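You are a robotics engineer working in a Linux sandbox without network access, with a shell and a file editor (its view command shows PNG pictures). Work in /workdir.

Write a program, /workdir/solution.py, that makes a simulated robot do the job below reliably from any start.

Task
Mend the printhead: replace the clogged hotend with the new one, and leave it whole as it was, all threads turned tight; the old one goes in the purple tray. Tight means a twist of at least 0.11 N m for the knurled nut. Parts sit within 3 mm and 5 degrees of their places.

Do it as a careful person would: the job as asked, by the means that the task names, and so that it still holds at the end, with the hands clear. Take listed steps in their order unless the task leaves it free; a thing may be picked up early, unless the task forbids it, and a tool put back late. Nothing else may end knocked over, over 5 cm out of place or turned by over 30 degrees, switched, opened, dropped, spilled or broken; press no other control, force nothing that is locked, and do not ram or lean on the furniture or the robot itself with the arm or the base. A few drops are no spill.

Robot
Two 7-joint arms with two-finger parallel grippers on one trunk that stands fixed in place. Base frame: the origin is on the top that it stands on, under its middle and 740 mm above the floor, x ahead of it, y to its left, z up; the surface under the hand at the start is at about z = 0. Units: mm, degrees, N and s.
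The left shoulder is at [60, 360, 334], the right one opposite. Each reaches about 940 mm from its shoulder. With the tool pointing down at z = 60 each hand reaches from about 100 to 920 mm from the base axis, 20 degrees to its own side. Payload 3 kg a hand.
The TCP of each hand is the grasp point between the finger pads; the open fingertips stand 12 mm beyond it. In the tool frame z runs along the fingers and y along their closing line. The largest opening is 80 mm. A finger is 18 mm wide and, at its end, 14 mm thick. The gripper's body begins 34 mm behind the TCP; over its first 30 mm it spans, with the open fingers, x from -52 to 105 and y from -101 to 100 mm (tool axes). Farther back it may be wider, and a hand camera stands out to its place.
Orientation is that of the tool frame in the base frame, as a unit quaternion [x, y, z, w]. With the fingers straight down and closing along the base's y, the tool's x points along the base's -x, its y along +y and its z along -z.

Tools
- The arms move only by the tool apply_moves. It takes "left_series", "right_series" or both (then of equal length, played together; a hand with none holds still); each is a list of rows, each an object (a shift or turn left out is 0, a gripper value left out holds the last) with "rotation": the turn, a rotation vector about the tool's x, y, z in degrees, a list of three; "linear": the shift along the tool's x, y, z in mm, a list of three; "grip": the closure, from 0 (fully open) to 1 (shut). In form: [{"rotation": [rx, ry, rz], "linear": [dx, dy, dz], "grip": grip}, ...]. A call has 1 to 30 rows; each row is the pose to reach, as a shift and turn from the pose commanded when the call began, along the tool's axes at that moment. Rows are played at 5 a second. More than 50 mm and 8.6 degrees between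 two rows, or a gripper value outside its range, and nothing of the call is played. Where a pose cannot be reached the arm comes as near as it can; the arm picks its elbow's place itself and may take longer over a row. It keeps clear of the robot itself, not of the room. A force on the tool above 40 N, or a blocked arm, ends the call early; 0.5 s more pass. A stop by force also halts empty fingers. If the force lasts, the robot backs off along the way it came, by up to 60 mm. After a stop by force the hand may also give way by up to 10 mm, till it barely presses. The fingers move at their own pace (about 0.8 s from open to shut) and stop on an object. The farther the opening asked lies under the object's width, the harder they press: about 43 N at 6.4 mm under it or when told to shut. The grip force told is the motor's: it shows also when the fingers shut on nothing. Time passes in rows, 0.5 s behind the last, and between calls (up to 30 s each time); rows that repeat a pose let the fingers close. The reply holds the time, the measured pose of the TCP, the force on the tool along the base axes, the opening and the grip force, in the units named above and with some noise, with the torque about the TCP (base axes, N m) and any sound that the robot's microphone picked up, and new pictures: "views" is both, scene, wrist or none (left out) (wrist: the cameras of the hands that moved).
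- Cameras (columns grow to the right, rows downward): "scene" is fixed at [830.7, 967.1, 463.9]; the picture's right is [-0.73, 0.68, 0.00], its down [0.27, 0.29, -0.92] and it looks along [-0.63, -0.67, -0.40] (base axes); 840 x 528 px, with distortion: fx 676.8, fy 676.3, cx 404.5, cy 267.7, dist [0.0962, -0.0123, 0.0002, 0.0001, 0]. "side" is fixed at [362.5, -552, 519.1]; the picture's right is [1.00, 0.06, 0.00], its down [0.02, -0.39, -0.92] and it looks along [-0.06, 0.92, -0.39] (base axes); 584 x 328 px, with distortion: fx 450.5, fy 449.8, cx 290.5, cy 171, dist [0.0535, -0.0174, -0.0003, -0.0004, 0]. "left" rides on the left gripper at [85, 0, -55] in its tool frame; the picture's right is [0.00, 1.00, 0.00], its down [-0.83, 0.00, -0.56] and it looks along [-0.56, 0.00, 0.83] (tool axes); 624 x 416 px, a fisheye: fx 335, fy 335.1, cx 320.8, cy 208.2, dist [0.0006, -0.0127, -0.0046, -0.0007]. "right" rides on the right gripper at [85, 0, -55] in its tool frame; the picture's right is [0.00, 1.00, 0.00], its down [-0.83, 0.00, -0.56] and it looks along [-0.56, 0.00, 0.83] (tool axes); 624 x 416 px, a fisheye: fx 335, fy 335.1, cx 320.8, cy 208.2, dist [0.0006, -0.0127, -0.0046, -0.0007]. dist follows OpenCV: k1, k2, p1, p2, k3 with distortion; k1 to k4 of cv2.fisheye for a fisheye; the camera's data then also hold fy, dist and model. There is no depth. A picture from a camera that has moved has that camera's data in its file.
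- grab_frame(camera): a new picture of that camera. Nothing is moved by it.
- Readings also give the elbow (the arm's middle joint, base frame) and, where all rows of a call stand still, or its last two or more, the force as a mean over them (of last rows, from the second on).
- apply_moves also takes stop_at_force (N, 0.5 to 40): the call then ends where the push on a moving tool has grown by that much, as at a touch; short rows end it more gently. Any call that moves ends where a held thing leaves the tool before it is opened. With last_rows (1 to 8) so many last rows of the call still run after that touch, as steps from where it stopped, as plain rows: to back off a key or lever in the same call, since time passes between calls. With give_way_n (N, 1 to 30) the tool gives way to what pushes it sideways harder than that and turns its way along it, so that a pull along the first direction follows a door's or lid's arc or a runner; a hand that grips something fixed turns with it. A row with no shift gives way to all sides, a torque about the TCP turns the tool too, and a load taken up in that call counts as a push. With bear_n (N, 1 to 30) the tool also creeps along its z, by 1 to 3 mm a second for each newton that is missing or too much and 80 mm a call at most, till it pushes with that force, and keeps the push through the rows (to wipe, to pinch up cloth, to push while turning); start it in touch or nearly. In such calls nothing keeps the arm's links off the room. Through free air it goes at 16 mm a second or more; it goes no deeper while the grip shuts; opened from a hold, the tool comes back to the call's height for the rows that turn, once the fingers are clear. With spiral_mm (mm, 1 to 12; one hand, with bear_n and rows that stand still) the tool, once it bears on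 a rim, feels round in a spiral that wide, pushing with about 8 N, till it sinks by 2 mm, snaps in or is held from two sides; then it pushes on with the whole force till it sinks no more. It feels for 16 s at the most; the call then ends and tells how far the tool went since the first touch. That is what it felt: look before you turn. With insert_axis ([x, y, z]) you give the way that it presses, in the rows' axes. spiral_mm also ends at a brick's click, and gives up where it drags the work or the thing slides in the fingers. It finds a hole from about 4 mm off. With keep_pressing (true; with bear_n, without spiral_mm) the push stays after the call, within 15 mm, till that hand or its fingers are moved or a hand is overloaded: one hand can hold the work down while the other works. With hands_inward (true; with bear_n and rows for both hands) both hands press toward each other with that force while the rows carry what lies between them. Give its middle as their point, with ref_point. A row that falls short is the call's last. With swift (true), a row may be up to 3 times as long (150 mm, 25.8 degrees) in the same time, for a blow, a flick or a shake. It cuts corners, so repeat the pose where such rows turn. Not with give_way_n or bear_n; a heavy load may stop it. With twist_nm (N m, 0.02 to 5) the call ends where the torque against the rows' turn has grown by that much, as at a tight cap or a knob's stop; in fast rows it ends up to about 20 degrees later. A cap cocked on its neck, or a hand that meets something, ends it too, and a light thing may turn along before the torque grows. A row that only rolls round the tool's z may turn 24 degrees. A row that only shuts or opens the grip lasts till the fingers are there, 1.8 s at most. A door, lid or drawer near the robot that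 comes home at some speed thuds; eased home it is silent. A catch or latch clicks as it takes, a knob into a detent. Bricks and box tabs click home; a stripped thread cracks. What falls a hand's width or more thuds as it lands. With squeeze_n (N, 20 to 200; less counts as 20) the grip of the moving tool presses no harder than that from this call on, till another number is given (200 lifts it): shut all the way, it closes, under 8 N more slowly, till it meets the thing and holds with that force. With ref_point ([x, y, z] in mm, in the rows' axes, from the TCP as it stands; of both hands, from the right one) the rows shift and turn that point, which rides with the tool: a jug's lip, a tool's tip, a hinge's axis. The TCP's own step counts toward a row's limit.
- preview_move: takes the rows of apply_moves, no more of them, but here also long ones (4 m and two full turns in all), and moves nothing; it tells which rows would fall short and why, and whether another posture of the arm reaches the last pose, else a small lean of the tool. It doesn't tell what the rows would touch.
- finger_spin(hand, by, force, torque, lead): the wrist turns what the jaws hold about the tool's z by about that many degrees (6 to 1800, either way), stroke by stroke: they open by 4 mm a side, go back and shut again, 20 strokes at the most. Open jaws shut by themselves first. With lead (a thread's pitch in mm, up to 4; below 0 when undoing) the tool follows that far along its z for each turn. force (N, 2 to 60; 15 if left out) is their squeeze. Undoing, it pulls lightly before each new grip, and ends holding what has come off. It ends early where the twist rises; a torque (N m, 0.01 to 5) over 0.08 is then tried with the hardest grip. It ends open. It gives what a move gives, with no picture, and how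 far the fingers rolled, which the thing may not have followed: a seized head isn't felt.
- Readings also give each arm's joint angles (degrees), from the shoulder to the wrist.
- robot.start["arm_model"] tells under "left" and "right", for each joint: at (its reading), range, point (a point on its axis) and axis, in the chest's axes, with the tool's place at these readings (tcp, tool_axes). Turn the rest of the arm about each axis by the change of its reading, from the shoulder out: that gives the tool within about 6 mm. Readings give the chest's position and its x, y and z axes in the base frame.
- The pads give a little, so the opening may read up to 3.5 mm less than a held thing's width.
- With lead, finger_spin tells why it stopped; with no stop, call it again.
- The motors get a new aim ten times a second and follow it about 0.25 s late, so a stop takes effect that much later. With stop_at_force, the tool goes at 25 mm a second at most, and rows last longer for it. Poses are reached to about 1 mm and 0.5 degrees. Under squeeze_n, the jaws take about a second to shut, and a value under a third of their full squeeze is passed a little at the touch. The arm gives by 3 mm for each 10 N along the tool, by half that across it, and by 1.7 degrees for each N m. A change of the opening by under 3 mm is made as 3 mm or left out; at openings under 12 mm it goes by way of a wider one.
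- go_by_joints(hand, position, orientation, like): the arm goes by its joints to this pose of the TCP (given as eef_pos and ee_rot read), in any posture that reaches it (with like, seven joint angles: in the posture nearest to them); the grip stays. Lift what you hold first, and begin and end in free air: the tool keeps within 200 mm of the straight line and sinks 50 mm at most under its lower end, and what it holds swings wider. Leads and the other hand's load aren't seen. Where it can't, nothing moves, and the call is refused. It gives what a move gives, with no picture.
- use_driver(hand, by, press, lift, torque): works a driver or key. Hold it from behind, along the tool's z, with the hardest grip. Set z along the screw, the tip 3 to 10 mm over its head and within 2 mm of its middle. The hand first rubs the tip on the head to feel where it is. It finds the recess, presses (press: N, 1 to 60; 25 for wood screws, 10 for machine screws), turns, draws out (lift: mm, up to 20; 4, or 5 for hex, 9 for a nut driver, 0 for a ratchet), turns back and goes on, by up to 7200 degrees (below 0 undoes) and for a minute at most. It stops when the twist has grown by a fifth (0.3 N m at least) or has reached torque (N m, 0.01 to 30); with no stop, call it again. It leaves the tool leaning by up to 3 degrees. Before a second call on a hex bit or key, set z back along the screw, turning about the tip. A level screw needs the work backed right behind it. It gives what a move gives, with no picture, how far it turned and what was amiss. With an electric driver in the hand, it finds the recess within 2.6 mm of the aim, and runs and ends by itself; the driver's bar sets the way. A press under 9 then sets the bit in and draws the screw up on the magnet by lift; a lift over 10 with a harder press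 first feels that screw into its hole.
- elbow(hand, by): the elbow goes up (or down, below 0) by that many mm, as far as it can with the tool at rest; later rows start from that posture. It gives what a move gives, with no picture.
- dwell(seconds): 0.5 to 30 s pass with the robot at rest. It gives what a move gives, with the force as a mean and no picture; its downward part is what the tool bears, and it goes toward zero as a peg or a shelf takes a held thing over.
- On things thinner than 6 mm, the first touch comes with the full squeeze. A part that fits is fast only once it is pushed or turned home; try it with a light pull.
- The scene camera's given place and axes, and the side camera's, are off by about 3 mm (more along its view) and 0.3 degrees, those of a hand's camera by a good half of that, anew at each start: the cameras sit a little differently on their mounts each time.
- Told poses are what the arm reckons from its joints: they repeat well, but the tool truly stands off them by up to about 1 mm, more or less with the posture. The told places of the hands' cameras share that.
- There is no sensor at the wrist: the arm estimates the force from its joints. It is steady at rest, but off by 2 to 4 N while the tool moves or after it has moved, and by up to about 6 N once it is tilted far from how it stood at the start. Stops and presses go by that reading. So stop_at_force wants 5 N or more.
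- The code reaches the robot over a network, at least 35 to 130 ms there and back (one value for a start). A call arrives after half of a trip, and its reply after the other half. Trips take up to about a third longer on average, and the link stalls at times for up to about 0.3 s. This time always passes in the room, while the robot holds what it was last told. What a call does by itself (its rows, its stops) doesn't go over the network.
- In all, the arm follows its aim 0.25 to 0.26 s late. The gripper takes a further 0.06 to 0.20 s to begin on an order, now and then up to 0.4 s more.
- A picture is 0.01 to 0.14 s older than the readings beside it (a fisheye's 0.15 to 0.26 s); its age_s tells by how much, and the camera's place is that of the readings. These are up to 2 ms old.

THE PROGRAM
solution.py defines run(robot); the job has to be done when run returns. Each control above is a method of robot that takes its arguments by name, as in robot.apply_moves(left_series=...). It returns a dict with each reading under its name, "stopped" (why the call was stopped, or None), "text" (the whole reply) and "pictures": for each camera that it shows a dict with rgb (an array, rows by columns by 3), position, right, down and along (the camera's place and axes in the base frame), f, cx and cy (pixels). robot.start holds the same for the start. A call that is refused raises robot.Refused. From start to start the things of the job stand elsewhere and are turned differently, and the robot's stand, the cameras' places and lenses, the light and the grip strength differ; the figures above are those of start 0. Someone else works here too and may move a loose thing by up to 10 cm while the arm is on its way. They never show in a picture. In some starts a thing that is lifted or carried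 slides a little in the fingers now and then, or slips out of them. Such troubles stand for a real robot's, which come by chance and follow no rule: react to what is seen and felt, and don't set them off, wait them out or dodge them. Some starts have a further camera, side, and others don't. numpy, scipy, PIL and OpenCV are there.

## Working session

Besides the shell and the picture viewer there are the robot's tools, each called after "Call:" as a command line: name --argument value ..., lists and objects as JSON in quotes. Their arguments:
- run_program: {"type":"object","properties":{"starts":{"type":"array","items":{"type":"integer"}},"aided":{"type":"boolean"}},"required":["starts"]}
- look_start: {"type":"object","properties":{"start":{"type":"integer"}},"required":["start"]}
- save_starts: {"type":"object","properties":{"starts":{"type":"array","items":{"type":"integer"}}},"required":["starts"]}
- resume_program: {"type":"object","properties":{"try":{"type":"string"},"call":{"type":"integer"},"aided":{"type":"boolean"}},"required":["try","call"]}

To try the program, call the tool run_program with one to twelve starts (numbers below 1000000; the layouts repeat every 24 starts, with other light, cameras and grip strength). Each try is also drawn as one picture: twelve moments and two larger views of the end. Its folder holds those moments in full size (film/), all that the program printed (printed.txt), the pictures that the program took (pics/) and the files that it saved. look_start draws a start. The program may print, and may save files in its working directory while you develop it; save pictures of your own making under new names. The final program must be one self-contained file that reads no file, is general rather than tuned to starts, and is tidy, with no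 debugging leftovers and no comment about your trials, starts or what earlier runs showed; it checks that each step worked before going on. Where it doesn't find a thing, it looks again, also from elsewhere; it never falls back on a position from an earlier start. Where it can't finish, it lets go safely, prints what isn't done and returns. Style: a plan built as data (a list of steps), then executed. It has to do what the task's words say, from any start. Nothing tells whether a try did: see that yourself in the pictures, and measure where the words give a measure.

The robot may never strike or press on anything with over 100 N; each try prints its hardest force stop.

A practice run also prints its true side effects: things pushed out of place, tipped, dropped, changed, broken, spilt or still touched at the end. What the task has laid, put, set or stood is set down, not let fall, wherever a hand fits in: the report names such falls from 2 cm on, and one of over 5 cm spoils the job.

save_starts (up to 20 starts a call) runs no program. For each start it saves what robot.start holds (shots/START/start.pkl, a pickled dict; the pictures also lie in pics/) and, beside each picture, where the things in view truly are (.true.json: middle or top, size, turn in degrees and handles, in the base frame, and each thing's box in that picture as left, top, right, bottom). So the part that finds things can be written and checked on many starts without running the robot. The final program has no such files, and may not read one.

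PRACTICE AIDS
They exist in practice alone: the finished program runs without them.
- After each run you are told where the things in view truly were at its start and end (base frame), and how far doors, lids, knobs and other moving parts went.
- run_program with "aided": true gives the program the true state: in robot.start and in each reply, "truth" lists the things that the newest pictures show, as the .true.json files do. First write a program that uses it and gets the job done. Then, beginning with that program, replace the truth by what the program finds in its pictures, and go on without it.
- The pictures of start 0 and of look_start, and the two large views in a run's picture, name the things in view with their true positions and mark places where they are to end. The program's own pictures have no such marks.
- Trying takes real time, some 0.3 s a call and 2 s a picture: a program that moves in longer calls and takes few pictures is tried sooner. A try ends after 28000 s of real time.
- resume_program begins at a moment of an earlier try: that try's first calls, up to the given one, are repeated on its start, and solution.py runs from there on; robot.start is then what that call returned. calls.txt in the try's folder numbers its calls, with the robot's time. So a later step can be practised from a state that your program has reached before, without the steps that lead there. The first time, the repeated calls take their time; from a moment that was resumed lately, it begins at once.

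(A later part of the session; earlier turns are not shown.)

Call:
run_program --starts '[4,28,52,76]' --aided true

```text
start 4: the program ran to its end; ended at 137 s after 276 calls; force stops 0; side effects: none; picture: runs/016_start4/film.png
truly, at the start (base frame, mm): head carriage middle [551.0, -374.0, 51.0], turned 118.0 degrees; new hotend middle [669.0, -227.0, 11.0], turned -63.0 degrees; neck clamp middle [555.0, -372.0, 52.0], turned 118.0 degrees; cooling duct middle [598.0, -349.0, 52.0], turned 118.0 degrees; fan shroud middle [572.0, -363.0, 64.0], turned 118.0 degrees; head fan middle [572.0, -363.0, 76.0], turned 118.0 degrees; fan grille middle [572.0, -363.0, 88.0], turned 118.0 degrees; knurled nut middle [564.0, -390.0, 98.0], turned 118.0 degrees; knurled nut middle [581.0, -336.0, 98.0], turned 118.0 degrees; clogged hotend middle [576.0, -361.0, 45.0], turned 118.0 degrees; purple tray top [378.0, -81.0, 4.0], turned 132.0 degrees; leaflet middle [360.0, -526.0, 133.0], turned 142.0 degrees; purple tray middle [378.0, -81.0, 14.0], turned 132.0 degrees; sun gear middle [195.0, -293.0, 19.0], turned 131.0 degrees
truly, at the end (base frame, mm): head carriage middle [551.0, -374.0, 51.0], turned 118.0 degrees; new hotend middle [669.0, -227.0, 11.0], turned -63.0 degrees; neck clamp middle [555.0, -372.0, 52.0], turned 118.0 degrees; cooling duct middle [598.0, -349.0, 52.0], turned 118.0 degrees; fan shroud middle [572.0, -363.0, 64.0], turned 118.0 degrees; head fan middle [572.0, -363.0, 76.0], turned 118.0 degrees; fan grille middle [572.0, -363.0, 88.0], turned 118.0 degrees; knurled nut middle [564.0, -390.0, 98.0], turned 118.0 degrees; knurled nut middle [581.0, -336.0, 98.0], turned 118.0 degrees; clogged hotend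 middle [576.0, -361.0, 45.0], turned 118.0 degrees; purple tray top [378.0, -81.0, 4.0], turned 132.0 degrees; planet gear middle [110.0, 46.0, 11.0], turned 136.0 degrees; purple tray middle [378.0, -81.0, 14.0], turned 132.0 degrees; planet gear middle [-16.0, 253.0, 11.0], turned 135.0 degrees; hand knob middle [-57.0, 99.0, 21.0], turned 135.0 degrees; planet gear middle [-71.0, 198.0, 11.0], turned 152.0 degrees
finished, real 282 s, clock 137

start 28: the program ran to its end; ended at 148 s after 333 calls; force stops 0; side effects: none; picture: runs/016_start28/film.png
truly, at the start (base frame, mm): head carriage middle [551.0, -374.0, 51.0], turned 118.0 degrees; new hotend middle [669.0, -227.0, 11.0], turned -63.0 degrees; neck clamp middle [555.0, -372.0, 52.0], turned 118.0 degrees; cooling duct middle [598.0, -349.0, 52.0], turned 118.0 degrees; fan shroud middle [572.0, -363.0, 64.0], turned 118.0 degrees; head fan middle [572.0, -363.0, 76.0], turned 118.0 degrees; fan grille middle [572.0, -363.0, 88.0], turned 118.0 degrees; knurled nut middle [564.0, -390.0, 98.0], turned 118.0 degrees; knurled nut middle [581.0, -336.0, 98.0], turned 118.0 degrees; clogged hotend middle [576.0, -361.0, 45.0], turned 118.0 degrees; purple tray top [378.0, -81.0, 4.0], turned 132.0 degrees; leaflet middle [360.0, -526.0, 133.0], turned 142.0 degrees; purple tray middle [378.0, -81.0, 14.0], turned 132.0 degrees; sun gear middle [195.0, -293.0, 19.0], turned 131.0 degrees
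truly, at the end (base frame, mm): head carriage middle [551.0, -374.0, 51.0], turned 118.0 degrees; new hotend middle [669.0, -227.0, 11.0], turned -63.0 degrees; neck clamp middle [555.0, -372.0, 52.0], turned 118.0 degrees; cooling duct middle [598.0, -349.0, 52.0], turned 118.0 degrees; fan shroud middle [572.0, -363.0, 64.0], turned 118.0 degrees; head fan middle [572.0, -363.0, 76.0], turned 118.0 degrees; fan grille middle [572.0, -363.0, 88.0], turned 118.0 degrees; knurled nut middle [564.0, -390.0, 98.0], turned 118.0 degrees; knurled nut middle [581.0, -336.0, 98.0], turned 118.0 degrees; clogged hotend middle [576.0, -361.0, 45.0], turned 118.0 degrees; purple tray top [378.0, -81.0, 4.0], turned 132.0 degrees; planet gear middle [-16.0, 253.0, 11.0], turned 135.0 degrees; planet gear middle [110.0, 46.0, 11.0], turned 136.0 degrees
finished, real 321 s, clock 148

start 52: the program ran to its end; ended at 86 s after 68 calls; force stops 0; side effects: none; picture: runs/016_start52/film.png
truly, at the start (base frame, mm): head carriage middle [551.0, -374.0, 51.0], turned 118.0 degrees; new hotend middle [669.0, -227.0, 11.0], turned -63.0 degrees; neck clamp middle [555.0, -372.0, 52.0], turned 118.0 degrees; cooling duct middle [598.0, -349.0, 52.0], turned 118.0 degrees; fan shroud middle [572.0, -363.0, 64.0], turned 118.0 degrees; head fan middle [572.0, -363.0, 76.0], turned 118.0 degrees; fan grille middle [572.0, -363.0, 88.0], turned 118.0 degrees; knurled nut middle [564.0, -390.0, 98.0], turned 118.0 degrees; knurled nut middle [581.0, -336.0, 98.0], turned 118.0 degrees; clogged hotend middle [576.0, -361.0, 45.0], turned 118.0 degrees; purple tray top [378.0, -81.0, 4.0], turned 132.0 degrees; leaflet middle [360.0, -526.0, 133.0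], turned 142.0 degrees; purple tray middle [378.0, -81.0, 14.0], turned 132.0 degrees; sun gear middle [195.0, -293.0, 19.0], turned 131.0 degrees
truly, at the end (base frame, mm): head carriage middle [551.0, -374.0, 51.0], turned 118.0 degrees; new hotend middle [669.0, -227.0, 11.0], turned -63.0 degrees; neck clamp middle [555.0, -372.0, 52.0], turned 118.0 degrees; cooling duct middle [598.0, -349.0, 52.0], turned 118.0 degrees; fan shroud middle [572.0, -363.0, 64.0], turned 118.0 degrees; head fan middle [572.0, -363.0, 76.0], turned 118.0 degrees; fan grille middle [572.0, -363.0, 88.0], turned 118.0 degrees; knurled nut middle [564.0, -390.0, 98.0], turned 118.0 degrees; knurled nut middle [581.0, -336.0, 98.0], turned 118.0 degrees; purple tray top [378.0, -81.0, 4.0], turned 132.0 degrees
finished, real 146 s, clock 86

start 76: the program ran to its end; ended at 98 s after 102 calls; force stops 0; side effects: none; picture: runs/016_start76/film.png
truly, at the start (base frame, mm): head carriage middle [551.0, -374.0, 51.0], turned 118.0 degrees; new hotend middle [669.0, -227.0, 11.0], turned -63.0 degrees; neck clamp middle [555.0, -372.0, 52.0], turned 118.0 degrees; cooling duct middle [598.0, -349.0, 52.0], turned 118.0 degrees; fan shroud middle [572.0, -363.0, 64.0], turned 118.0 degrees; head fan middle [572.0, -363.0, 76.0], turned 118.0 degrees; fan grille middle [572.0, -363.0, 88.0], turned 118.0 degrees; knurled nut middle [564.0, -390.0, 98.0], turned 118.0 degrees; knurled nut middle [581.0, -336.0, 98.0], turned 118.0 degrees; clogged hotend middle [576.0, -361.0, 45.0], turned 118.0 degrees; purple tray top [378.0, -81.0, 4.0], turned 132.0 degrees; leaflet middle [360.0, -526.0, 133.0], turned 142.0 degrees; purple tray middle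 [378.0, -81.0, 14.0], turned 132.0 degrees
truly, at the end (base frame, mm): head carriage middle [551.0, -374.0, 51.0], turned 118.0 degrees; new hotend middle [669.0, -227.0, 11.0], turned -63.0 degrees; neck clamp middle [555.0, -372.0, 52.0], turned 118.0 degrees; cooling duct middle [598.0, -349.0, 52.0], turned 118.0 degrees; fan shroud middle [572.0, -363.0, 64.0], turned 118.0 degrees; head fan middle [572.0, -363.0, 76.0], turned 118.0 degrees; fan grille middle [572.0, -363.0, 88.0], turned 118.0 degrees; knurled nut middle [564.0, -390.0, 98.0], turned 118.0 degrees; knurled nut middle [581.0, -336.0, 98.0], turned 118.0 degrees; clogged hotend middle [576.0, -361.0, 45.0], turned 118.0 degrees; purple tray top [378.0, -81.0, 4.0], turned 132.0 degrees; planet gear middle [-16.0, 253.0, 11.0], turned 135.0 degrees
finished, real 167 s, clock 98
```

```bash
cd /workdir/runs; for s in 4 28 52 76; do cat 016_start$s/probe.txt | sed 's/np.float64//g; s/\.0//g' | cut -c1-330; done
```

```text
(-80, 180) joints (np.int64(154), [89, 18, -1, 123, 1, 39, -13]) rows [(155, 148, 'row 20: the arm would meet the other arm; short by 5 mm and 0 degr'), (106, 156, "row 19: the arm would meet the robot's body; short by 6 mm and 0 d"), (60, 156, "row 19: the arm would meet the robot's body; short by 7 mm and 0 d"), (21, 156, "row
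(-80, 135) joints (np.int64(186), [86, 14, 0, 130, -0, 37, 32]) rows [(155, 178, 'row 16: the arm would meet the other arm; short by 8 mm and 0 degr'), (106, 163, "row 18: the arm would meet the robot's body; short by 7 mm and 0 d"), (60, 170, "row 17: the arm would meet the robot's body; short by 4 mm and 0 d"), (21, 170, "row 
(-80, 90) joints (np.int64(194), [99, 13, -13, 131, 5, 36, 73]) rows [(155, 192, 'row 14: the arm would meet the other arm; short by 6 mm and 0 degr'), (106, 207, "row 12: the arm would meet the robot's body; short by 5 mm and 0 d"), (60, 207, "row 12: the arm would meet the robot's body; short by 7 mm and 0 d"), (21, 207, "row 
(-80, 45) start refused [ -8. -23.  96. 145.  39.  39.  91.]
(-80, 0) joints (np.int64(202), [20, 29, 66, 130, -39, 44, -167]) rows [(155, 200, 'row 13: the arm would meet the other arm; short by 6 mm and 0 degr'), (106, 185, 'row 15: the arm would meet the other arm; short by 7 mm and 0 degr'), (60, 214, "row 11: the arm would meet the robot's body; short by 6 mm and 0 d"), (21, 214, "ro
(-80, -45) joints (np.int64(194), [84, 13, 2, 131, -1, 36, -148]) rows [(155, 192, 'row 14: the arm would meet the other arm; short by 6 mm and 0 degr'), (106, 170, 'row 17: the arm would meet the other arm; short by 5 mm and 0 degr'), (60, 170, "row 17: the arm would meet the robot's body; short by 8 mm and 0 d"), (21, 178, "ro
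(-80, -90) joints (np.int64(194), [95, 13, -9, 131, 4, 36, -106]) rows [(155, 192, 'row 14: the arm would meet the other arm; short by 5 mm and 0 degr'), (106, 207, "row 12: the arm would meet the robot's body; short by 5 mm and 0 d"), (60, 207, "row 12: the arm would meet the robot's body; short by 5 mm and 0 d"), (21, 207, "ro
(-80, -135) joints (np.int64(154), [86, 18, 2, 123, -1, 39, -57]) rows [(155, 148, 'row 20: the arm would meet the other arm; short by 6 mm and 0 degr'), (106, 170, "row 17: the arm would meet the robot's body; short by 6 mm and 0 d"), (60, 178, "row 16: the arm would meet the robot's body; short by 5 mm and 0 d"), (21, 178, "ro
(-50, 180) joints (np.int64(138), [84, 25, -2, 112, 1, 43, -49]) rows [(155, 134, 'row 22: the arm would meet the other arm; short by 4 mm and 0 degr'), (106, 156, "row 19: the arm would meet the robot's body; short by 8 mm and 0 d"), (60, 156, "row 19: the arm would meet the robot's body; short by 9 mm and 0 d"), (21, 156, "row
(-50, 135) joints (np.int64(154), [80, 24, 1, 114, -0, 43, -4]) rows [(155, 156, 'row 19: the arm would meet the other arm; short by 4 mm and 0 degr'), (106, 170, "row 17: the arm would meet the robot's body; short by 4 mm and 0 d"), (60, 170, "row 17: the arm would meet the robot's body; short by 5 mm and 0 d"), (21, 170, "row 
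(-50, 90) joints (np.int64(178), [77, 22, 2, 117, -1, 41, 40]) rows [(155, 178, 'row 16: the arm would meet the other arm; short by 8 mm and 0 degr'), (106, 207, "row 12: the arm would meet the robot's body; short by 5 mm and 0 d"), (60, 207, "row 12: the arm would meet the robot's body; short by 9 mm and 0 d"), (21, 207, "row 1
(-50, 45) joints (np.int64(154), [81, 24, -1, 114, 0, 42, 85]) rows [(155, 148, 'row 20: the arm would meet the other arm; short by 8 mm and 0 degr'), (106, 163, "row 18: the arm would meet the robot's body; short by 10 mm and 0 "), (60, 170, "row 17: the arm would meet the robot's body; short by 5 mm and 0 d"), (21, 170, "row 1
(-50, 0) joints (np.int64(186), [130, 34, -54, 116, 38, 48, 104]) rows [(155, 185, 'row 15: the arm would meet the other arm; short by 8 mm and 0 degr'), (106, 185, 'row 15: the arm would meet the other arm; short by 5 mm and 0 degr'), (60, 214, "row 11: the arm would meet the robot's body; short by 7 mm and 0 d"), (21, 214, "ro
(-50, -45) joints (np.int64(162), [52, 26, 30, 115, -18, 44, -172]) rows [(155, 156, 'row 19: the arm would meet the other arm; short by 7 mm and 0 degr'), (106, 170, "row 17: the arm would meet the robot's body; short by 5 mm and 0 d"), (60, 178, "row 16: the arm would meet the robot's body; short by 4 mm and 0 d"), (21, 178, "
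(-50, -90) joints (np.int64(178), [76, 22, 4, 117, -2, 41, -140]) rows [(155, 178, 'row 16: the arm would meet the other arm; short by 6 mm and 0 degr'), (106, 207, "row 12: the arm would meet the robot's body; short by 5 mm and 0 d"), (60, 207, "row 12: the arm would meet the robot's body; short by 5 mm and 0 d"), (21, 207, "ro
(-50, -135) joints (np.int64(146), [78, 25, 3, 113, -2, 43, -93]) rows [(155, 141, "row 21: the arm would meet the robot's body; short by 10 mm and 0 "), (106, 170, "row 17: the arm would meet the robot's body; short by 5 mm and 0 d"), (60, 178, "row 16: the arm would meet the robot's body; short by 4 mm and 0 d"), (21, 178, "ro
(-25, 180) joints (np.int64(146), [74, 33, 6, 99, -4, 48, -74]) rows [(155, 141, 'row 21: the arm would meet the other arm; short by 6 mm and 0 degr'), (106, 156, 'row 19: the arm would meet the other arm; short by 6 mm and 0 degr'), (60, 156, "row 19: the arm would meet the robot's body; short by 7 mm and 0 d"), (21, 156, "row 
(-25, 135) joints (np.int64(154), [77, 32, 2, 99, -1, 48, -31]) rows [(155, 148, 'row 20: the arm would meet the other arm; short by 7 mm and 0 degr'), (106, 170, "row 17: the arm would meet the robot's body; short by 6 mm and 0 d"), (60, 170, "row 17: the arm would meet the robot's body; short by 6 mm and 0 d"), (21, 170, "row 
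(-25, 90) joints (np.int64(170), [73, 32, 4, 100, -3, 48, 14]) rows [(155, 170, 'row 17: the arm would meet the other arm; short by 5 mm and 0 degr'), (106, 207, "row 12: the arm would meet the robot's body; short by 5 mm and 0 d"), (60, 207, "row 12: the arm would meet the robot's body; short by 8 mm and 0 d"), (21, 207, "row 1
(-25, 45) joints (np.int64(154), [77, 33, 1, 99, -1, 48, 59]) rows [(155, 148, 'row 20: the arm would meet the other arm; short by 5 mm and 0 degr'), (106, 163, "row 18: the arm would meet the robot's body; short by 7 mm and 0 d"), (60, 163, "row 18: the arm would meet the robot's body; short by 9 mm and 0 d"), (21, 163, "row 18
(-25, 0) joints (np.int64(178), [76, 32, -1, 100, 0, 48, 101]) rows [(155, 178, 'row 16: the arm would meet the other arm; short by 5 mm and 0 degr'), (106, 178, 'row 16: the arm would meet the other arm; short by 8 mm and 0 degr'), (60, 214, "row 11: the arm would meet the robot's body; short by 6 mm and 0 d"), (21, 214, "row 1
(-25, -45) joints (np.int64(146), [23, 78, 83, 93, -78, 83, -176]) rows [(155, 148, 'row 20: the arm would meet the other arm; short by 5 mm and 0 degr'), (106, 170, "row 17: the arm would meet the robot's body; short by 7 mm and 0 d"), (60, 178, "row 16: the arm would meet the robot's body; short by 6 mm and 0 d"), (21, 178, "r
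(-25, -90) joints (np.int64(170), [74, 32, 4, 100, -2, 48, -167]) rows [(155, 170, 'row 17: the arm would meet the other arm; short by 5 mm and 0 degr'), (106, 207, "row 12: the arm would meet the robot's body; short by 5 mm and 0 d"), (60, 207, "row 12: the arm would meet the robot's body; short by 5 mm and 0 d"), (21, 207, "ro
(-25, -135) joints (np.int64(146), [76, 33, 3, 99, -2, 49, -120]) rows [(155, 148, 'row 20: the arm would meet the other arm; short by 6 mm and 0 degr'), (106, 163, 'row 18: the arm would meet the other arm; short by 9 mm and 0 degr'), (60, 170, "row 17: the arm would meet the robot's body; short by 9 mm and 0 d"), (21, 178, "ro
(0, 180) joints (np.int64(218), [66, 49, 11, 72, -9, 60, -102]) rows [(155, 163, 'row 18: the arm would meet the other arm; short by 9 mm and 0 degr'), (106, 163, 'row 18: the arm would meet the other arm; short by 6 mm and 0 degr'), (60, 156, 'row 19: the arm would meet the other arm; short by 6 mm and 0 degr'), (21, 156, "row 
(0, 135) joints (np.int64(234), [68, 49, 6, 70, -6, 61, -60]) rows [(155, 170, 'row 17: the arm would meet the other arm; short by 7 mm and 0 degr'), (106, 170, "row 17: the arm would meet the robot's body; short by 7 mm and 0 d"), (60, 170, "row 17: the arm would meet the robot's body; short by 6 mm and 0 d"), (21, 170, "row 17
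(0, 90) joints (np.int64(218), [66, 49, 10, 72, -9, 60, -12]) rows [(155, 170, 'row 17: the arm would meet the other arm; short by 4 mm and 0 degr'), (106, 207, "row 12: the arm would meet the robot's body; short by 7 mm and 0 d"), (60, 207, "row 12: the arm would meet the robot's body; short by 6 mm and 0 d"), (21, 207, "row 12
(0, 45) joints (np.int64(234), [68, 49, 6, 70, -5, 61, 29]) rows [(155, 170, 'row 17: the arm would meet the other arm; short by 6 mm and 0 degr'), (106, 163, 'row 18: the arm would meet the other arm; short by 6 mm and 0 degr'), (60, 170, "row 17: the arm would meet the robot's body; short by 7 mm and 0 d"), (21, 170, "row 17: 
(0, 0) joints (np.int64(218), [67, 49, 9, 72, -8, 60, 77]) rows [(155, 170, 'row 17: the arm would meet the other arm; short by 5 mm and 0 degr'), (106, 185, 'row 15: the arm would meet the other arm; short by 5 mm and 0 degr'), (60, 214, "row 11: the arm would meet the robot's body; short by 5 mm and 0 d"), (21, 214, "row 11: t
(0, -45) joints None rows [(155, 229, 'row 9: the arm would meet the other arm; short by 6 mm and 0 degre'), (106, 222, 'row 10: the arm would meet the other arm; short by 7 mm and 0 degr'), (60, 192, 'row 14: the arm would meet the other arm; short by 7 mm and 0 degr'), (21, 207, 'row 12: the arm would meet the other arm; short
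(0, -90) joints (np.int64(170), [44, 58, 49, 74, -44, 67, -173]) rows [(155, 163, 'row 18: the arm would meet the other arm; short by 10 mm and 0 deg'), (106, 200, "row 13: the arm would meet the robot's body; short by 10 mm and 0 "), (60, 200, "row 13: the arm would meet the robot's body; short by 10 mm and 0 "), (21, 200, "row
(0, -135) joints (np.int64(234), [68, 50, 5, 70, -5, 61, -151]) rows [(155, 163, 'row 18: the arm would meet the other arm; short by 9 mm and 0 degr'), (106, 163, 'row 18: the arm would meet the other arm; short by 6 mm and 0 degr'), (60, 170, "row 17: the arm would meet the robot's body; short by 6 mm and 0 d"), (21, 178, "row 
('normal', 180) joints (np.int64(276), [24, -44, -61, 174, -56, 48, -143]) rows [(155, 275, "row 20: the arm would meet the robot's body; short by 6 mm and 0 d"), (106, 282, "row 19: the arm would meet the robot's body; short by 4 mm and 0 d"), (60, 275, 'row 20: joint 4, 7 at its end (1 is at the shoulder'), (21, 'all')]
('normal', 135) joints (np.int64(260), [-75, -80, 79, 174, 78, 81, 87]) rows [(155, 262, 'row 22: joint 4 at its end (1 is at the shoulder'), (106, 262, 'row 22: joint 4 at its end (1 is at the shoulder'), (60, 241, 'row 25: joint 4 at its end (1 is at the shoulder'), (21, 'all')]
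('normal', 90) joints (np.int64(276), [-64, -44, 62, 174, 56, 47, 53]) rows [(155, 262, 'row 22: joint 4 at its end (1 is at the shoulder'), (106, 262, 'row 22: joint 4 at its end (1 is at the shoulder'), (60, 241, 'row 25: joint 4 at its end (1 is at the shoulder'), (21, 'all')]
('normal', 45) joints (np.int64(284), [-57, -36, 51, 174, 46, 39, 15]) rows [(155, 262, 'row 22: joint 4 at its end (1 is at the shoulder'), (106, 262, 'row 22: joint 4 at its end (1 is at the shoulder'), (60, 241, 'row 25: joint 4 at its end (1 is at the shoulder'), (21, 'all')]
('normal', 0) joints (np.int64(276), [-64, -44, 62, 174, 57, 48, -37]) rows [(155, 262, 'row 22: joint 4 at its end (1 is at the shoulder'), (106, 262, 'row 22: joint 4 at its end (1 is at the shoulder'), (60, 241, 'row 25: joint 4 at its end (1 is at the shoulder'), (21, 'all')]
('normal', -45) joints (np.int64(284), [18, -35, -52, 174, -45, 40, -15]) rows [(155, 262, 'row 22: joint 4 at its end (1 is at the shoulder'), (106, 262, 'row 22: joint 4 at its end (1 is at the shoulder'), (60, 241, 'row 25: joint 4 at its end (1 is at the shoulder'), (21, 'all')]
('normal', -90) joints (np.int64(276), [-65, -44, 62, 174, 56, 48, -127]) rows [(155, 262, 'row 22: joint 4 at its end (1 is at the shoulder'), (106, 262, 'row 22: joint 4 at its end (1 is at the shoulder'), (60, 241, 'row 25: joint 4 at its end (1 is at the shoulder'), (21, 'all')]
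('normal', -135) joints (np.int64(284), [18, -35, -52, 174, -46, 40, -105]) rows [(155, 262, 'row 22: joint 4 at its end (1 is at the shoulder'), (106, 262, 'row 22: joint 4 at its end (1 is at the shoulder'), (60, 241, 'row 25: joint 4 at its end (1 is at the shoulder'), (21, 'all')]
('flip', 180) joints (np.int64(170), [-142, 24, 136, 169, 149, -33, 44]) rows [(155, 166, "row 21: the arm would meet the robot's body; short by 4 mm and 0 d"), (106, 196, "row 15: the arm would meet the robot's body; short by 5 mm and 0 d"), (60, 150, "row 24: the arm would meet the robot's body; short by 6 mm and 0 d"), (21, 1
('flip', 135) joints (np.int64(170), [-141, 24, 135, 169, 149, -33, -1]) rows [(155, 166, "row 21: the arm would meet the robot's body; short by 4 mm and 0 d"), (106, 196, "row 15: the arm would meet the robot's body; short by 5 mm and 0 d"), (60, 171, "row 20: the arm would meet the robot's body; short by 7 mm and 0 d"), (21, 1
('flip', 90) joints (np.int64(178), [-138, 23, 132, 167, 148, -33, -46]) rows [(155, 171, "row 20: the arm would meet the robot's body; short by 5 mm and 0 d"), (106, 201, "row 14: the arm would meet the robot's body; short by 4 mm and 0 d"), (60, 201, "row 14: the arm would meet the robot's body; short by 4 mm and 0 d"), (21, 2
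('flip', 45) joints (np.int64(178), [-139, 23, 132, 167, 149, -33, -92]) rows [(155, 176, "row 19: the arm would meet the robot's body; short by 5 mm and 0 d"), (106, 196, "row 15: the arm would meet the robot's body; short by 5 mm and 0 d"), (60, 166, "row 21: the arm would meet the robot's body; short by 4 mm and 0 d"), (21, 1
('flip', 0) joints (np.int64(170), [-142, 24, 136, 169, 149, -33, -136]) rows [(155, 166, "row 21: the arm would meet the robot's body; short by 8 mm and 0 d"), (106, 196, "row 15: the arm would meet the robot's body; short by 5 mm and 0 d"), (60, 206, "row 13: the arm would meet the robot's body; short by 8 mm and 0 d"), (21, 2
('flip', -45) joints (np.int64(170), [-142, 24, 136, 169, 149, -33, -181]) rows [(155, 166, "row 21: the arm would meet the robot's body; short by 4 mm and 0 d"), (106, 196, "row 15: the arm would meet the robot's body; short by 4 mm and 0 d"), (60, 166, "row 21: the arm would meet the robot's body; short by 7 mm and 0 d"), (21,
('flip', -90) joints (np.int64(170), [-156, 18, 146, 167, 160, -30, 119]) rows [(155, 166, "row 21: the arm would meet the robot's body; short by 6 mm and 0 d"), (106, 201, "row 14: the arm would meet the robot's body; short by 4 mm and 0 d"), (60, 201, "row 14: the arm would meet the robot's body; short by 7 mm and 0 d"), (21, 
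('flip', -135) joints (np.int64(170), [-141, 24, 135, 169, 148, -33, 89]) rows [(155, 166, "row 21: the arm would meet the robot's body; short by 4 mm and 0 d"), (106, 196, "row 15: the arm would meet the robot's body; short by 5 mm and 0 d"), (60, 155, "row 23: the arm would meet the robot's body; short by 6 mm and 0 d"), (21, 
```

```bash
cd /workdir; ls; ls dev runs; wc -l src/*; cat dev/build.sh; cat src/e_kinematics.py src/f_room.py
```

```text
__pycache__
dev
pics
runs
shots
solution.py
src
start0
dev:
all.sh
b1.py
b2.py
b3.py
base.py
build.sh
c1.py
c2.py
c3.py
c4.py
c5.py
c6.py
cal.py
cam.py
e1.py
e10.py
e2.py
e3.py
e4.py
e5.py
e6.py
e7.py
e8.py
e9.py
fit0.py
g1.py
harness.py
k1.py
k2.py
kin.py
lay.py
lg.py
lib.py
m1.py
mk.sh
mock.py
mont.py
p1.py
p2.py
p3.py
p4.py
r1.py
r2.py
r3.py
r4.py
r5.py
rect.py
s1.py
shots.py
t1.py
t2.py
t3.py
x1.py
xb.py

runs:
003_start0
004_start4
005_start0
005_start1
005_start12
005_start16
005_start18
005_start2
005_start20
005_start3
005_start5
005_start6
005_start7
005_start8
006_start28
006_start4
006_start52
006_start76
007_start28
007_start4
007_start52
007_start76
008_start1
008_start25
008_start49
008_start73
009_start100
009_start101
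009_start102
009_start103
009_start104
009_start105
009_start106
009_start107
009_start96
009_start97
009_start98
009_start99
010_start108
010_start109
010_start110
010_start111
010_start112
010_start113
010_start114
010_start115
010_start116
010_start117
010_start118
010_start119
011_start4
012_start4
013_start4
014_start12
015_start120
015_start122
015_start124
015_start127
015_start132
015_start137
015_start139
015_start140
016_start28
016_start4
016_start52
016_start76
   79 src/a_geometry.py
  106 src/b_shapes.py
  104 src/c_things.py
  236 src/d_vision.py
   92 src/e_kinematics.py
   81 src/f_room.py
  108 src/g_arm.py
  163 src/h_planner.py
  118 src/i_eyes.py
  202 src/j_job.py
  327 src/k_steps.py
 1616 total
#!/bin/bash
# build.sh            -> final program;  build.sh 'python settings' -> with harness
cd /workdir; cat src/[a-z]_*.py > solution.py
if [ -n "$1" ]; then cat dev/harness.py >> solution.py; printf '%s\n' "$1" >> solution.py; fi
python3 -c "import ast;ast.parse(open('/workdir/solution.py').read())" && wc -l solution.py
# ---------------------------------------------------------------------------------- kinematics

# The right arm; the left one is its mirror image.
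SHOULDER = np.array([60., -360., 334.])
MIRROR = {'right': np.array([1., 1., 1.]), 'left': np.array([1., -1., 1.])}
LOWEST, HIGHEST = np.array([[-164, -99, -164, 6, -164, -33, -209], [164, 99, 164, 174, 164, 179, 119.]])
UPPER_ARM, FOREARM, ELBOW_OFFSET, WRIST_OFFSET, HAND_LENGTH = 316, 384, 82.5, 88, 207


def angle_about(axis, start, end):
    return np.degrees(np.arctan2(dot(np.cross(start, end), axis), dot(start, end)))


def postures(hand, tool, step=3.):
    """All joint angles that reach a pose, one row for each step of the last joint and each branch."""
    mirror = MIRROR[hand]
    axes = mirror[:, None] * tool[:3, :3] * mirror
    rolls = np.arange(LOWEST[6], HIGHEST[6], step)
    wrist_branch, shoulder_branch = np.repeat([[1, -1, 1, -1], [1, 1, -1, -1]], len(rolls), 1)[..., None]
    rolls = np.tile(rolls, 4)
    outward = circle(180 - rolls) @ axes[:, :2].T
    sixth = np.cross(outward, axes[:, 2])
    span = mirror * tool[:3, 3] - HAND_LENGTH * axes[:, 2] - WRIST_OFFSET * outward - SHOULDER
    length, span = norm(span, axis=1, keepdims=True), unit(span)
    upper, lower = np.hypot(UPPER_ARM, ELBOW_OFFSET), np.hypot(FOREARM, ELBOW_OFFSET)
    with np.errstate(invalid='ignore'):
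        at_wrist, at_shoulder = (np.arccos((length ** 2 + near ** 2 - far ** 2) / (2 * length * near))
                                 + np.arcsin(ELBOW_OFFSET / near) for near, far in ((lower, upper), (upper, lower)))
        flat = span - dot(span, sixth)[:, None] * sixth
        share = np.cos(at_wrist) / norm(flat, axis=1, keepdims=True)
        fifth = share * unit(flat) + wrist_branch * np.sqrt(1 - share ** 2) * np.cross(sixth, unit(flat))
    fourth = unit(np.cross(span, fifth))
    third = np.cos(at_shoulder) * span + np.sin(at_shoulder) * np.cross(span, fourth)
    second = shoulder_branch * unit(np.cross(UP, third))
    joints = np.c_[angle_about(UP, [0, 1, 0], second), angle_about(second, UP, third),
                   angle_about(third, second, fourth), np.degrees(at_wrist + at_shoulder),
                   angle_about(fifth, fourth, sixth), angle_about(sixth, fifth, axes[:, 2]), rolls]
    return joints[((joints >= LOWEST) & (joints <= HIGHEST)).all(1)]


def skeleton(hand, joints):
    """For rows of joint angles: the poses of the tool, and balls (x, y, z, radius) that fill the arm.

    The first three balls are the shoulder and the upper arm, the others the elbow and the forearm.
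    """
    upper = Rotation.from_euler('ZYZ', joints[:, :3], degrees=True)
    fore = upper * Rotation.from_euler('Y', joints[:, 3:4], degrees=True)
    bent = fore * Rotation.from_euler('ZY', joints[:, 4:6], degrees=True)
    elbow = SHOULDER + upper.apply([ELBOW_OFFSET, 0, UPPER_ARM])
    wrist = elbow + fore.apply([-ELBOW_OFFSET, 0, FOREARM])
    mirror, across = MIRROR[hand], bent.apply([0, 45, 0])
    hinge = 68 * np.c_[circle(joints[:, 0] + 90), np.zeros(len(joints))]
    centres = [SHOULDER + hinge, SHOULDER - hinge, SHOULDER + upper.apply([0, 0, 150]), elbow]
    centres += [wrist - fore.apply([0, 0, back]) for back in (260, 170, 80)] + [wrist + across, wrist - across]
    radii = np.tile([62, 62, 65, 80, 60, 65, 70, 58, 58], (len(joints), 1))
    turns = (bent * Rotation.from_euler('Z', joints[:, 6:], degrees=True)).as_matrix()
    tools = np.tile(np.eye(4), (len(joints), 1, 1))
    tools[:, :3, :3] = mirror[:, None] * turns * mirror
    tools[:, :3, 3] = mirror * (wrist + bent.apply([-WRIST_OFFSET, 0, HAND_LENGTH]))
    return tools, np.dstack([mirror * np.stack(centres, 1), radii])


def hand_balls(opening):
    """Balls that fill the wrist, the camera, the palm and, the last four, the fingers, in the tool frame."""
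    balls = [(0, 0, -215, 55), (0, 0, -150, 50), (0, 0, -66, 32), (-38, 0, -80, 22), (50, 0, -80, 18), (90, 0, -60, 24)]
    for y, z, radius in ((42, -66, 32), (78, -74, 27), (84, -52, 20),
                         (opening / 2 + 17, -20, 15), (opening / 2 + 7, 1, 11)):
        balls += [(0, y, z, radius), (0, -y, z, radius)]
    return np.array(balls, float)


def ball_gaps(some, others):
    """The free space between each of some balls and the nearest of the others."""
    some, others = some[..., :, None, :], others[..., None, :, :]
    return (norm(some[..., :3] - others[..., :3], axis=-1) - some[..., 3] - others[..., 3]).min(-1)


def outlook(hand, bearing, distance, height, pitch=0.):
    """The plain posture for a tool that looks down, at a bearing from its shoulder towards its own side."""
    shoulder = MIRROR[hand] * SHOULDER
    turn = pose(*shoulder[:2], height, rz=bearing * np.sign(shoulder[1]))
    joints = postures(hand, turn @ pose(distance, ry=180 + pitch), 1.)
    return joints[np.abs(joints[:, [2, 4]]).sum(1).argmin()]


def strain(joints):
    """How awkward each posture is: twisted, or close to the end of a joint's range."""
    room = np.minimum(joints - LOWEST, HIGHEST - joints)
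    twist = np.abs(joints[:, 2]) / 60 + np.abs(joints[:, 4]) / 60
    return twist + (np.maximum(1 - room / [20, 20, 20, 10, 12, 8, 30], 0) ** 2).sum(1) * 6


# ---------------------------------------------------------------------------------------- room

def stand():
    """The arms' columns and the mast between them."""
    solids = [post(None, 46, 0, 90), box(None, 85, -32, 32, 85, 125, x=-20),
              Solid(None, 18, 18, 18, 0, 700, pose(0, 3, 100, ry=-10.3), '')]
    for y in (-360, 360):
        solids += [box(None, 113, y - 92, y + 92, 0, 40, x=20, corner=75), post(None, 72, 0, 140, 60, y),
                   post(None, 60, 0, 340, 60, y)]
    return Shape(solids)


def disc(radius):
    return cv2.getStructuringElement(cv2.MORPH_ELLIPSE, (2 * radius + 1, 2 * radius + 1))


class Room:
    """What stands on the table, apart from the things of the job, and where its top is bare."""

    LOW, HIGH, CELL, FINE, TALLEST, CLUTTER = np.array([-260, -960, 0]), np.array([1060, 960, 480]), 12, 4, 280, 45

    def __init__(self):
        self.stand = stand()
        axes = (np.arange(low, high, self.CELL) for low, high in zip(self.LOW, (*self.HIGH[:2], self.TALLEST)))
        self.voxels = np.stack(np.meshgrid(*axes, indexing='ij'), -1).astype(np.float32) + self.CELL / 2
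        self.votes = np.zeros((3, *self.voxels.shape[:3]), np.float32)
        self.top = ground(self.LOW, self.HIGH, self.FINE)
        self.wood, self.weight = np.zeros((2, *self.top.shape[:2]))
        self.bare = np.zeros(self.top.shape[:2])
        self.fill(np.full(self.voxels.shape[:2], self.TALLEST))

    def fill(self, heights):
        free = heights[..., None] < np.arange(self.CELL / 2, self.HIGH[2], self.CELL)
        self.heights, self.field = heights, (ndimage.distance_transform_edt(free) - .5) * self.CELL

    def add(self, view, solids):
        """Carve away the space in front of the table tops and of the known `solids`."""
        red, green, bright = np.moveaxis(cv2.GaussianBlur(view.tones, (0, 0), .8), 2, 0)
        wood = (np.abs(red) < .075) & (green > -.1) & (green < .2) & (bright > -1.1)
        grey = (np.abs(red + .21) < .045) & (np.abs(green + .35) < .065) & (bright > -.45)
        card = (np.abs(red + .11) < .06) & (np.abs(green + .19) < .1) & ((bright > -.35) | (green > -.16))
        wood, grey, card = (cv2.morphologyEx(mask.astype(np.uint8), cv2.MORPH_OPEN, disc(radius))
                            for mask, radius in ((wood, 2), (grey, 4), (card, 1)))
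        empty = cv2.erode(wood | grey, disc(1)) | cv2.dilate(view.silhouette(solids), disc(4))
        telling = empty | (1 - cv2.dilate(view.silhouette(self.stand.solids), disc(8)))
        telling[int(FINGER_LINE * len(telling)):] = 0
        layers = np.dstack([empty, telling, cv2.morphologyEx(card, cv2.MORPH_CLOSE, disc(12))]) * telling[..., None]
        pixels = view.project(self.voxels).reshape(len(self.voxels), -1, 2).astype(np.float32)
        votes = cv2.remap(layers, pixels, None, cv2.INTER_NEAREST).reshape(self.voxels.shape)
        self.votes += np.moveaxis(votes, 3, 0)
        values, weight = view.spread_out(wood.astype(np.float32), self.top)
        self.wood, self.weight = self.wood + values * weight, self.weight + weight

    def settle(self, solids):
        """Turn the votes into distances: low clutter counts, and tall cards that stand on the table."""
        self.bare = ndimage.distance_transform_edt(self.wood > .6 * self.weight + 1e-12) * self.FINE
        corners = cv2.convexHull(np.argwhere(self.bare > 40)[:, ::-1] * self.FINE // self.CELL)
        table = cv2.dilate(cv2.fillConvexPoly(np.zeros(self.voxels.shape[:2], np.uint8), corners, 1), disc(3))
        (empty, looks, cards), heights = self.votes, self.voxels[..., 2]
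        solid = (empty == 0) & (looks > 0)
        by_the_mast = (self.voxels[..., 0] < 110) & (np.abs(self.voxels[..., 1]) < 300)
        card = ndimage.binary_opening(solid & (cards > .55 * looks) & ~by_the_mast, np.ones((2, 2, 2)))
        labels = ndimage.label(card)[0]
        tall = (labels > 0) & np.isin(labels, labels[..., 0][table > 0])
        unseen = (empty == 0) & (looks < 2) & (heights > 2 * self.CLUTTER)
        tall = ndimage.binary_propagation(tall, np.ones((1, 1, 3)), tall | unseen)
        feet = self.voxels[:, :, 0]
        clear = (self.bare_radius(feet) > 16) | (Shape(solids).distance(feet) < 24)
        self.fill(((tall | (solid & (heights < self.CLUTTER))) * heights).max(2) * ~clear)

    def distance(self, points):
        index = np.moveaxis((points - self.LOW) / self.CELL - .5, -1, 0)
        return ndimage.map_coordinates(self.field, index, order=1, mode='nearest')

    def bare_radius(self, points):
        index = np.moveaxis((points[..., :2] - self.LOW[:2]) / self.FINE, -1, 0)
        return ndimage.map_coordinates(self.bare, index, order=1)
```

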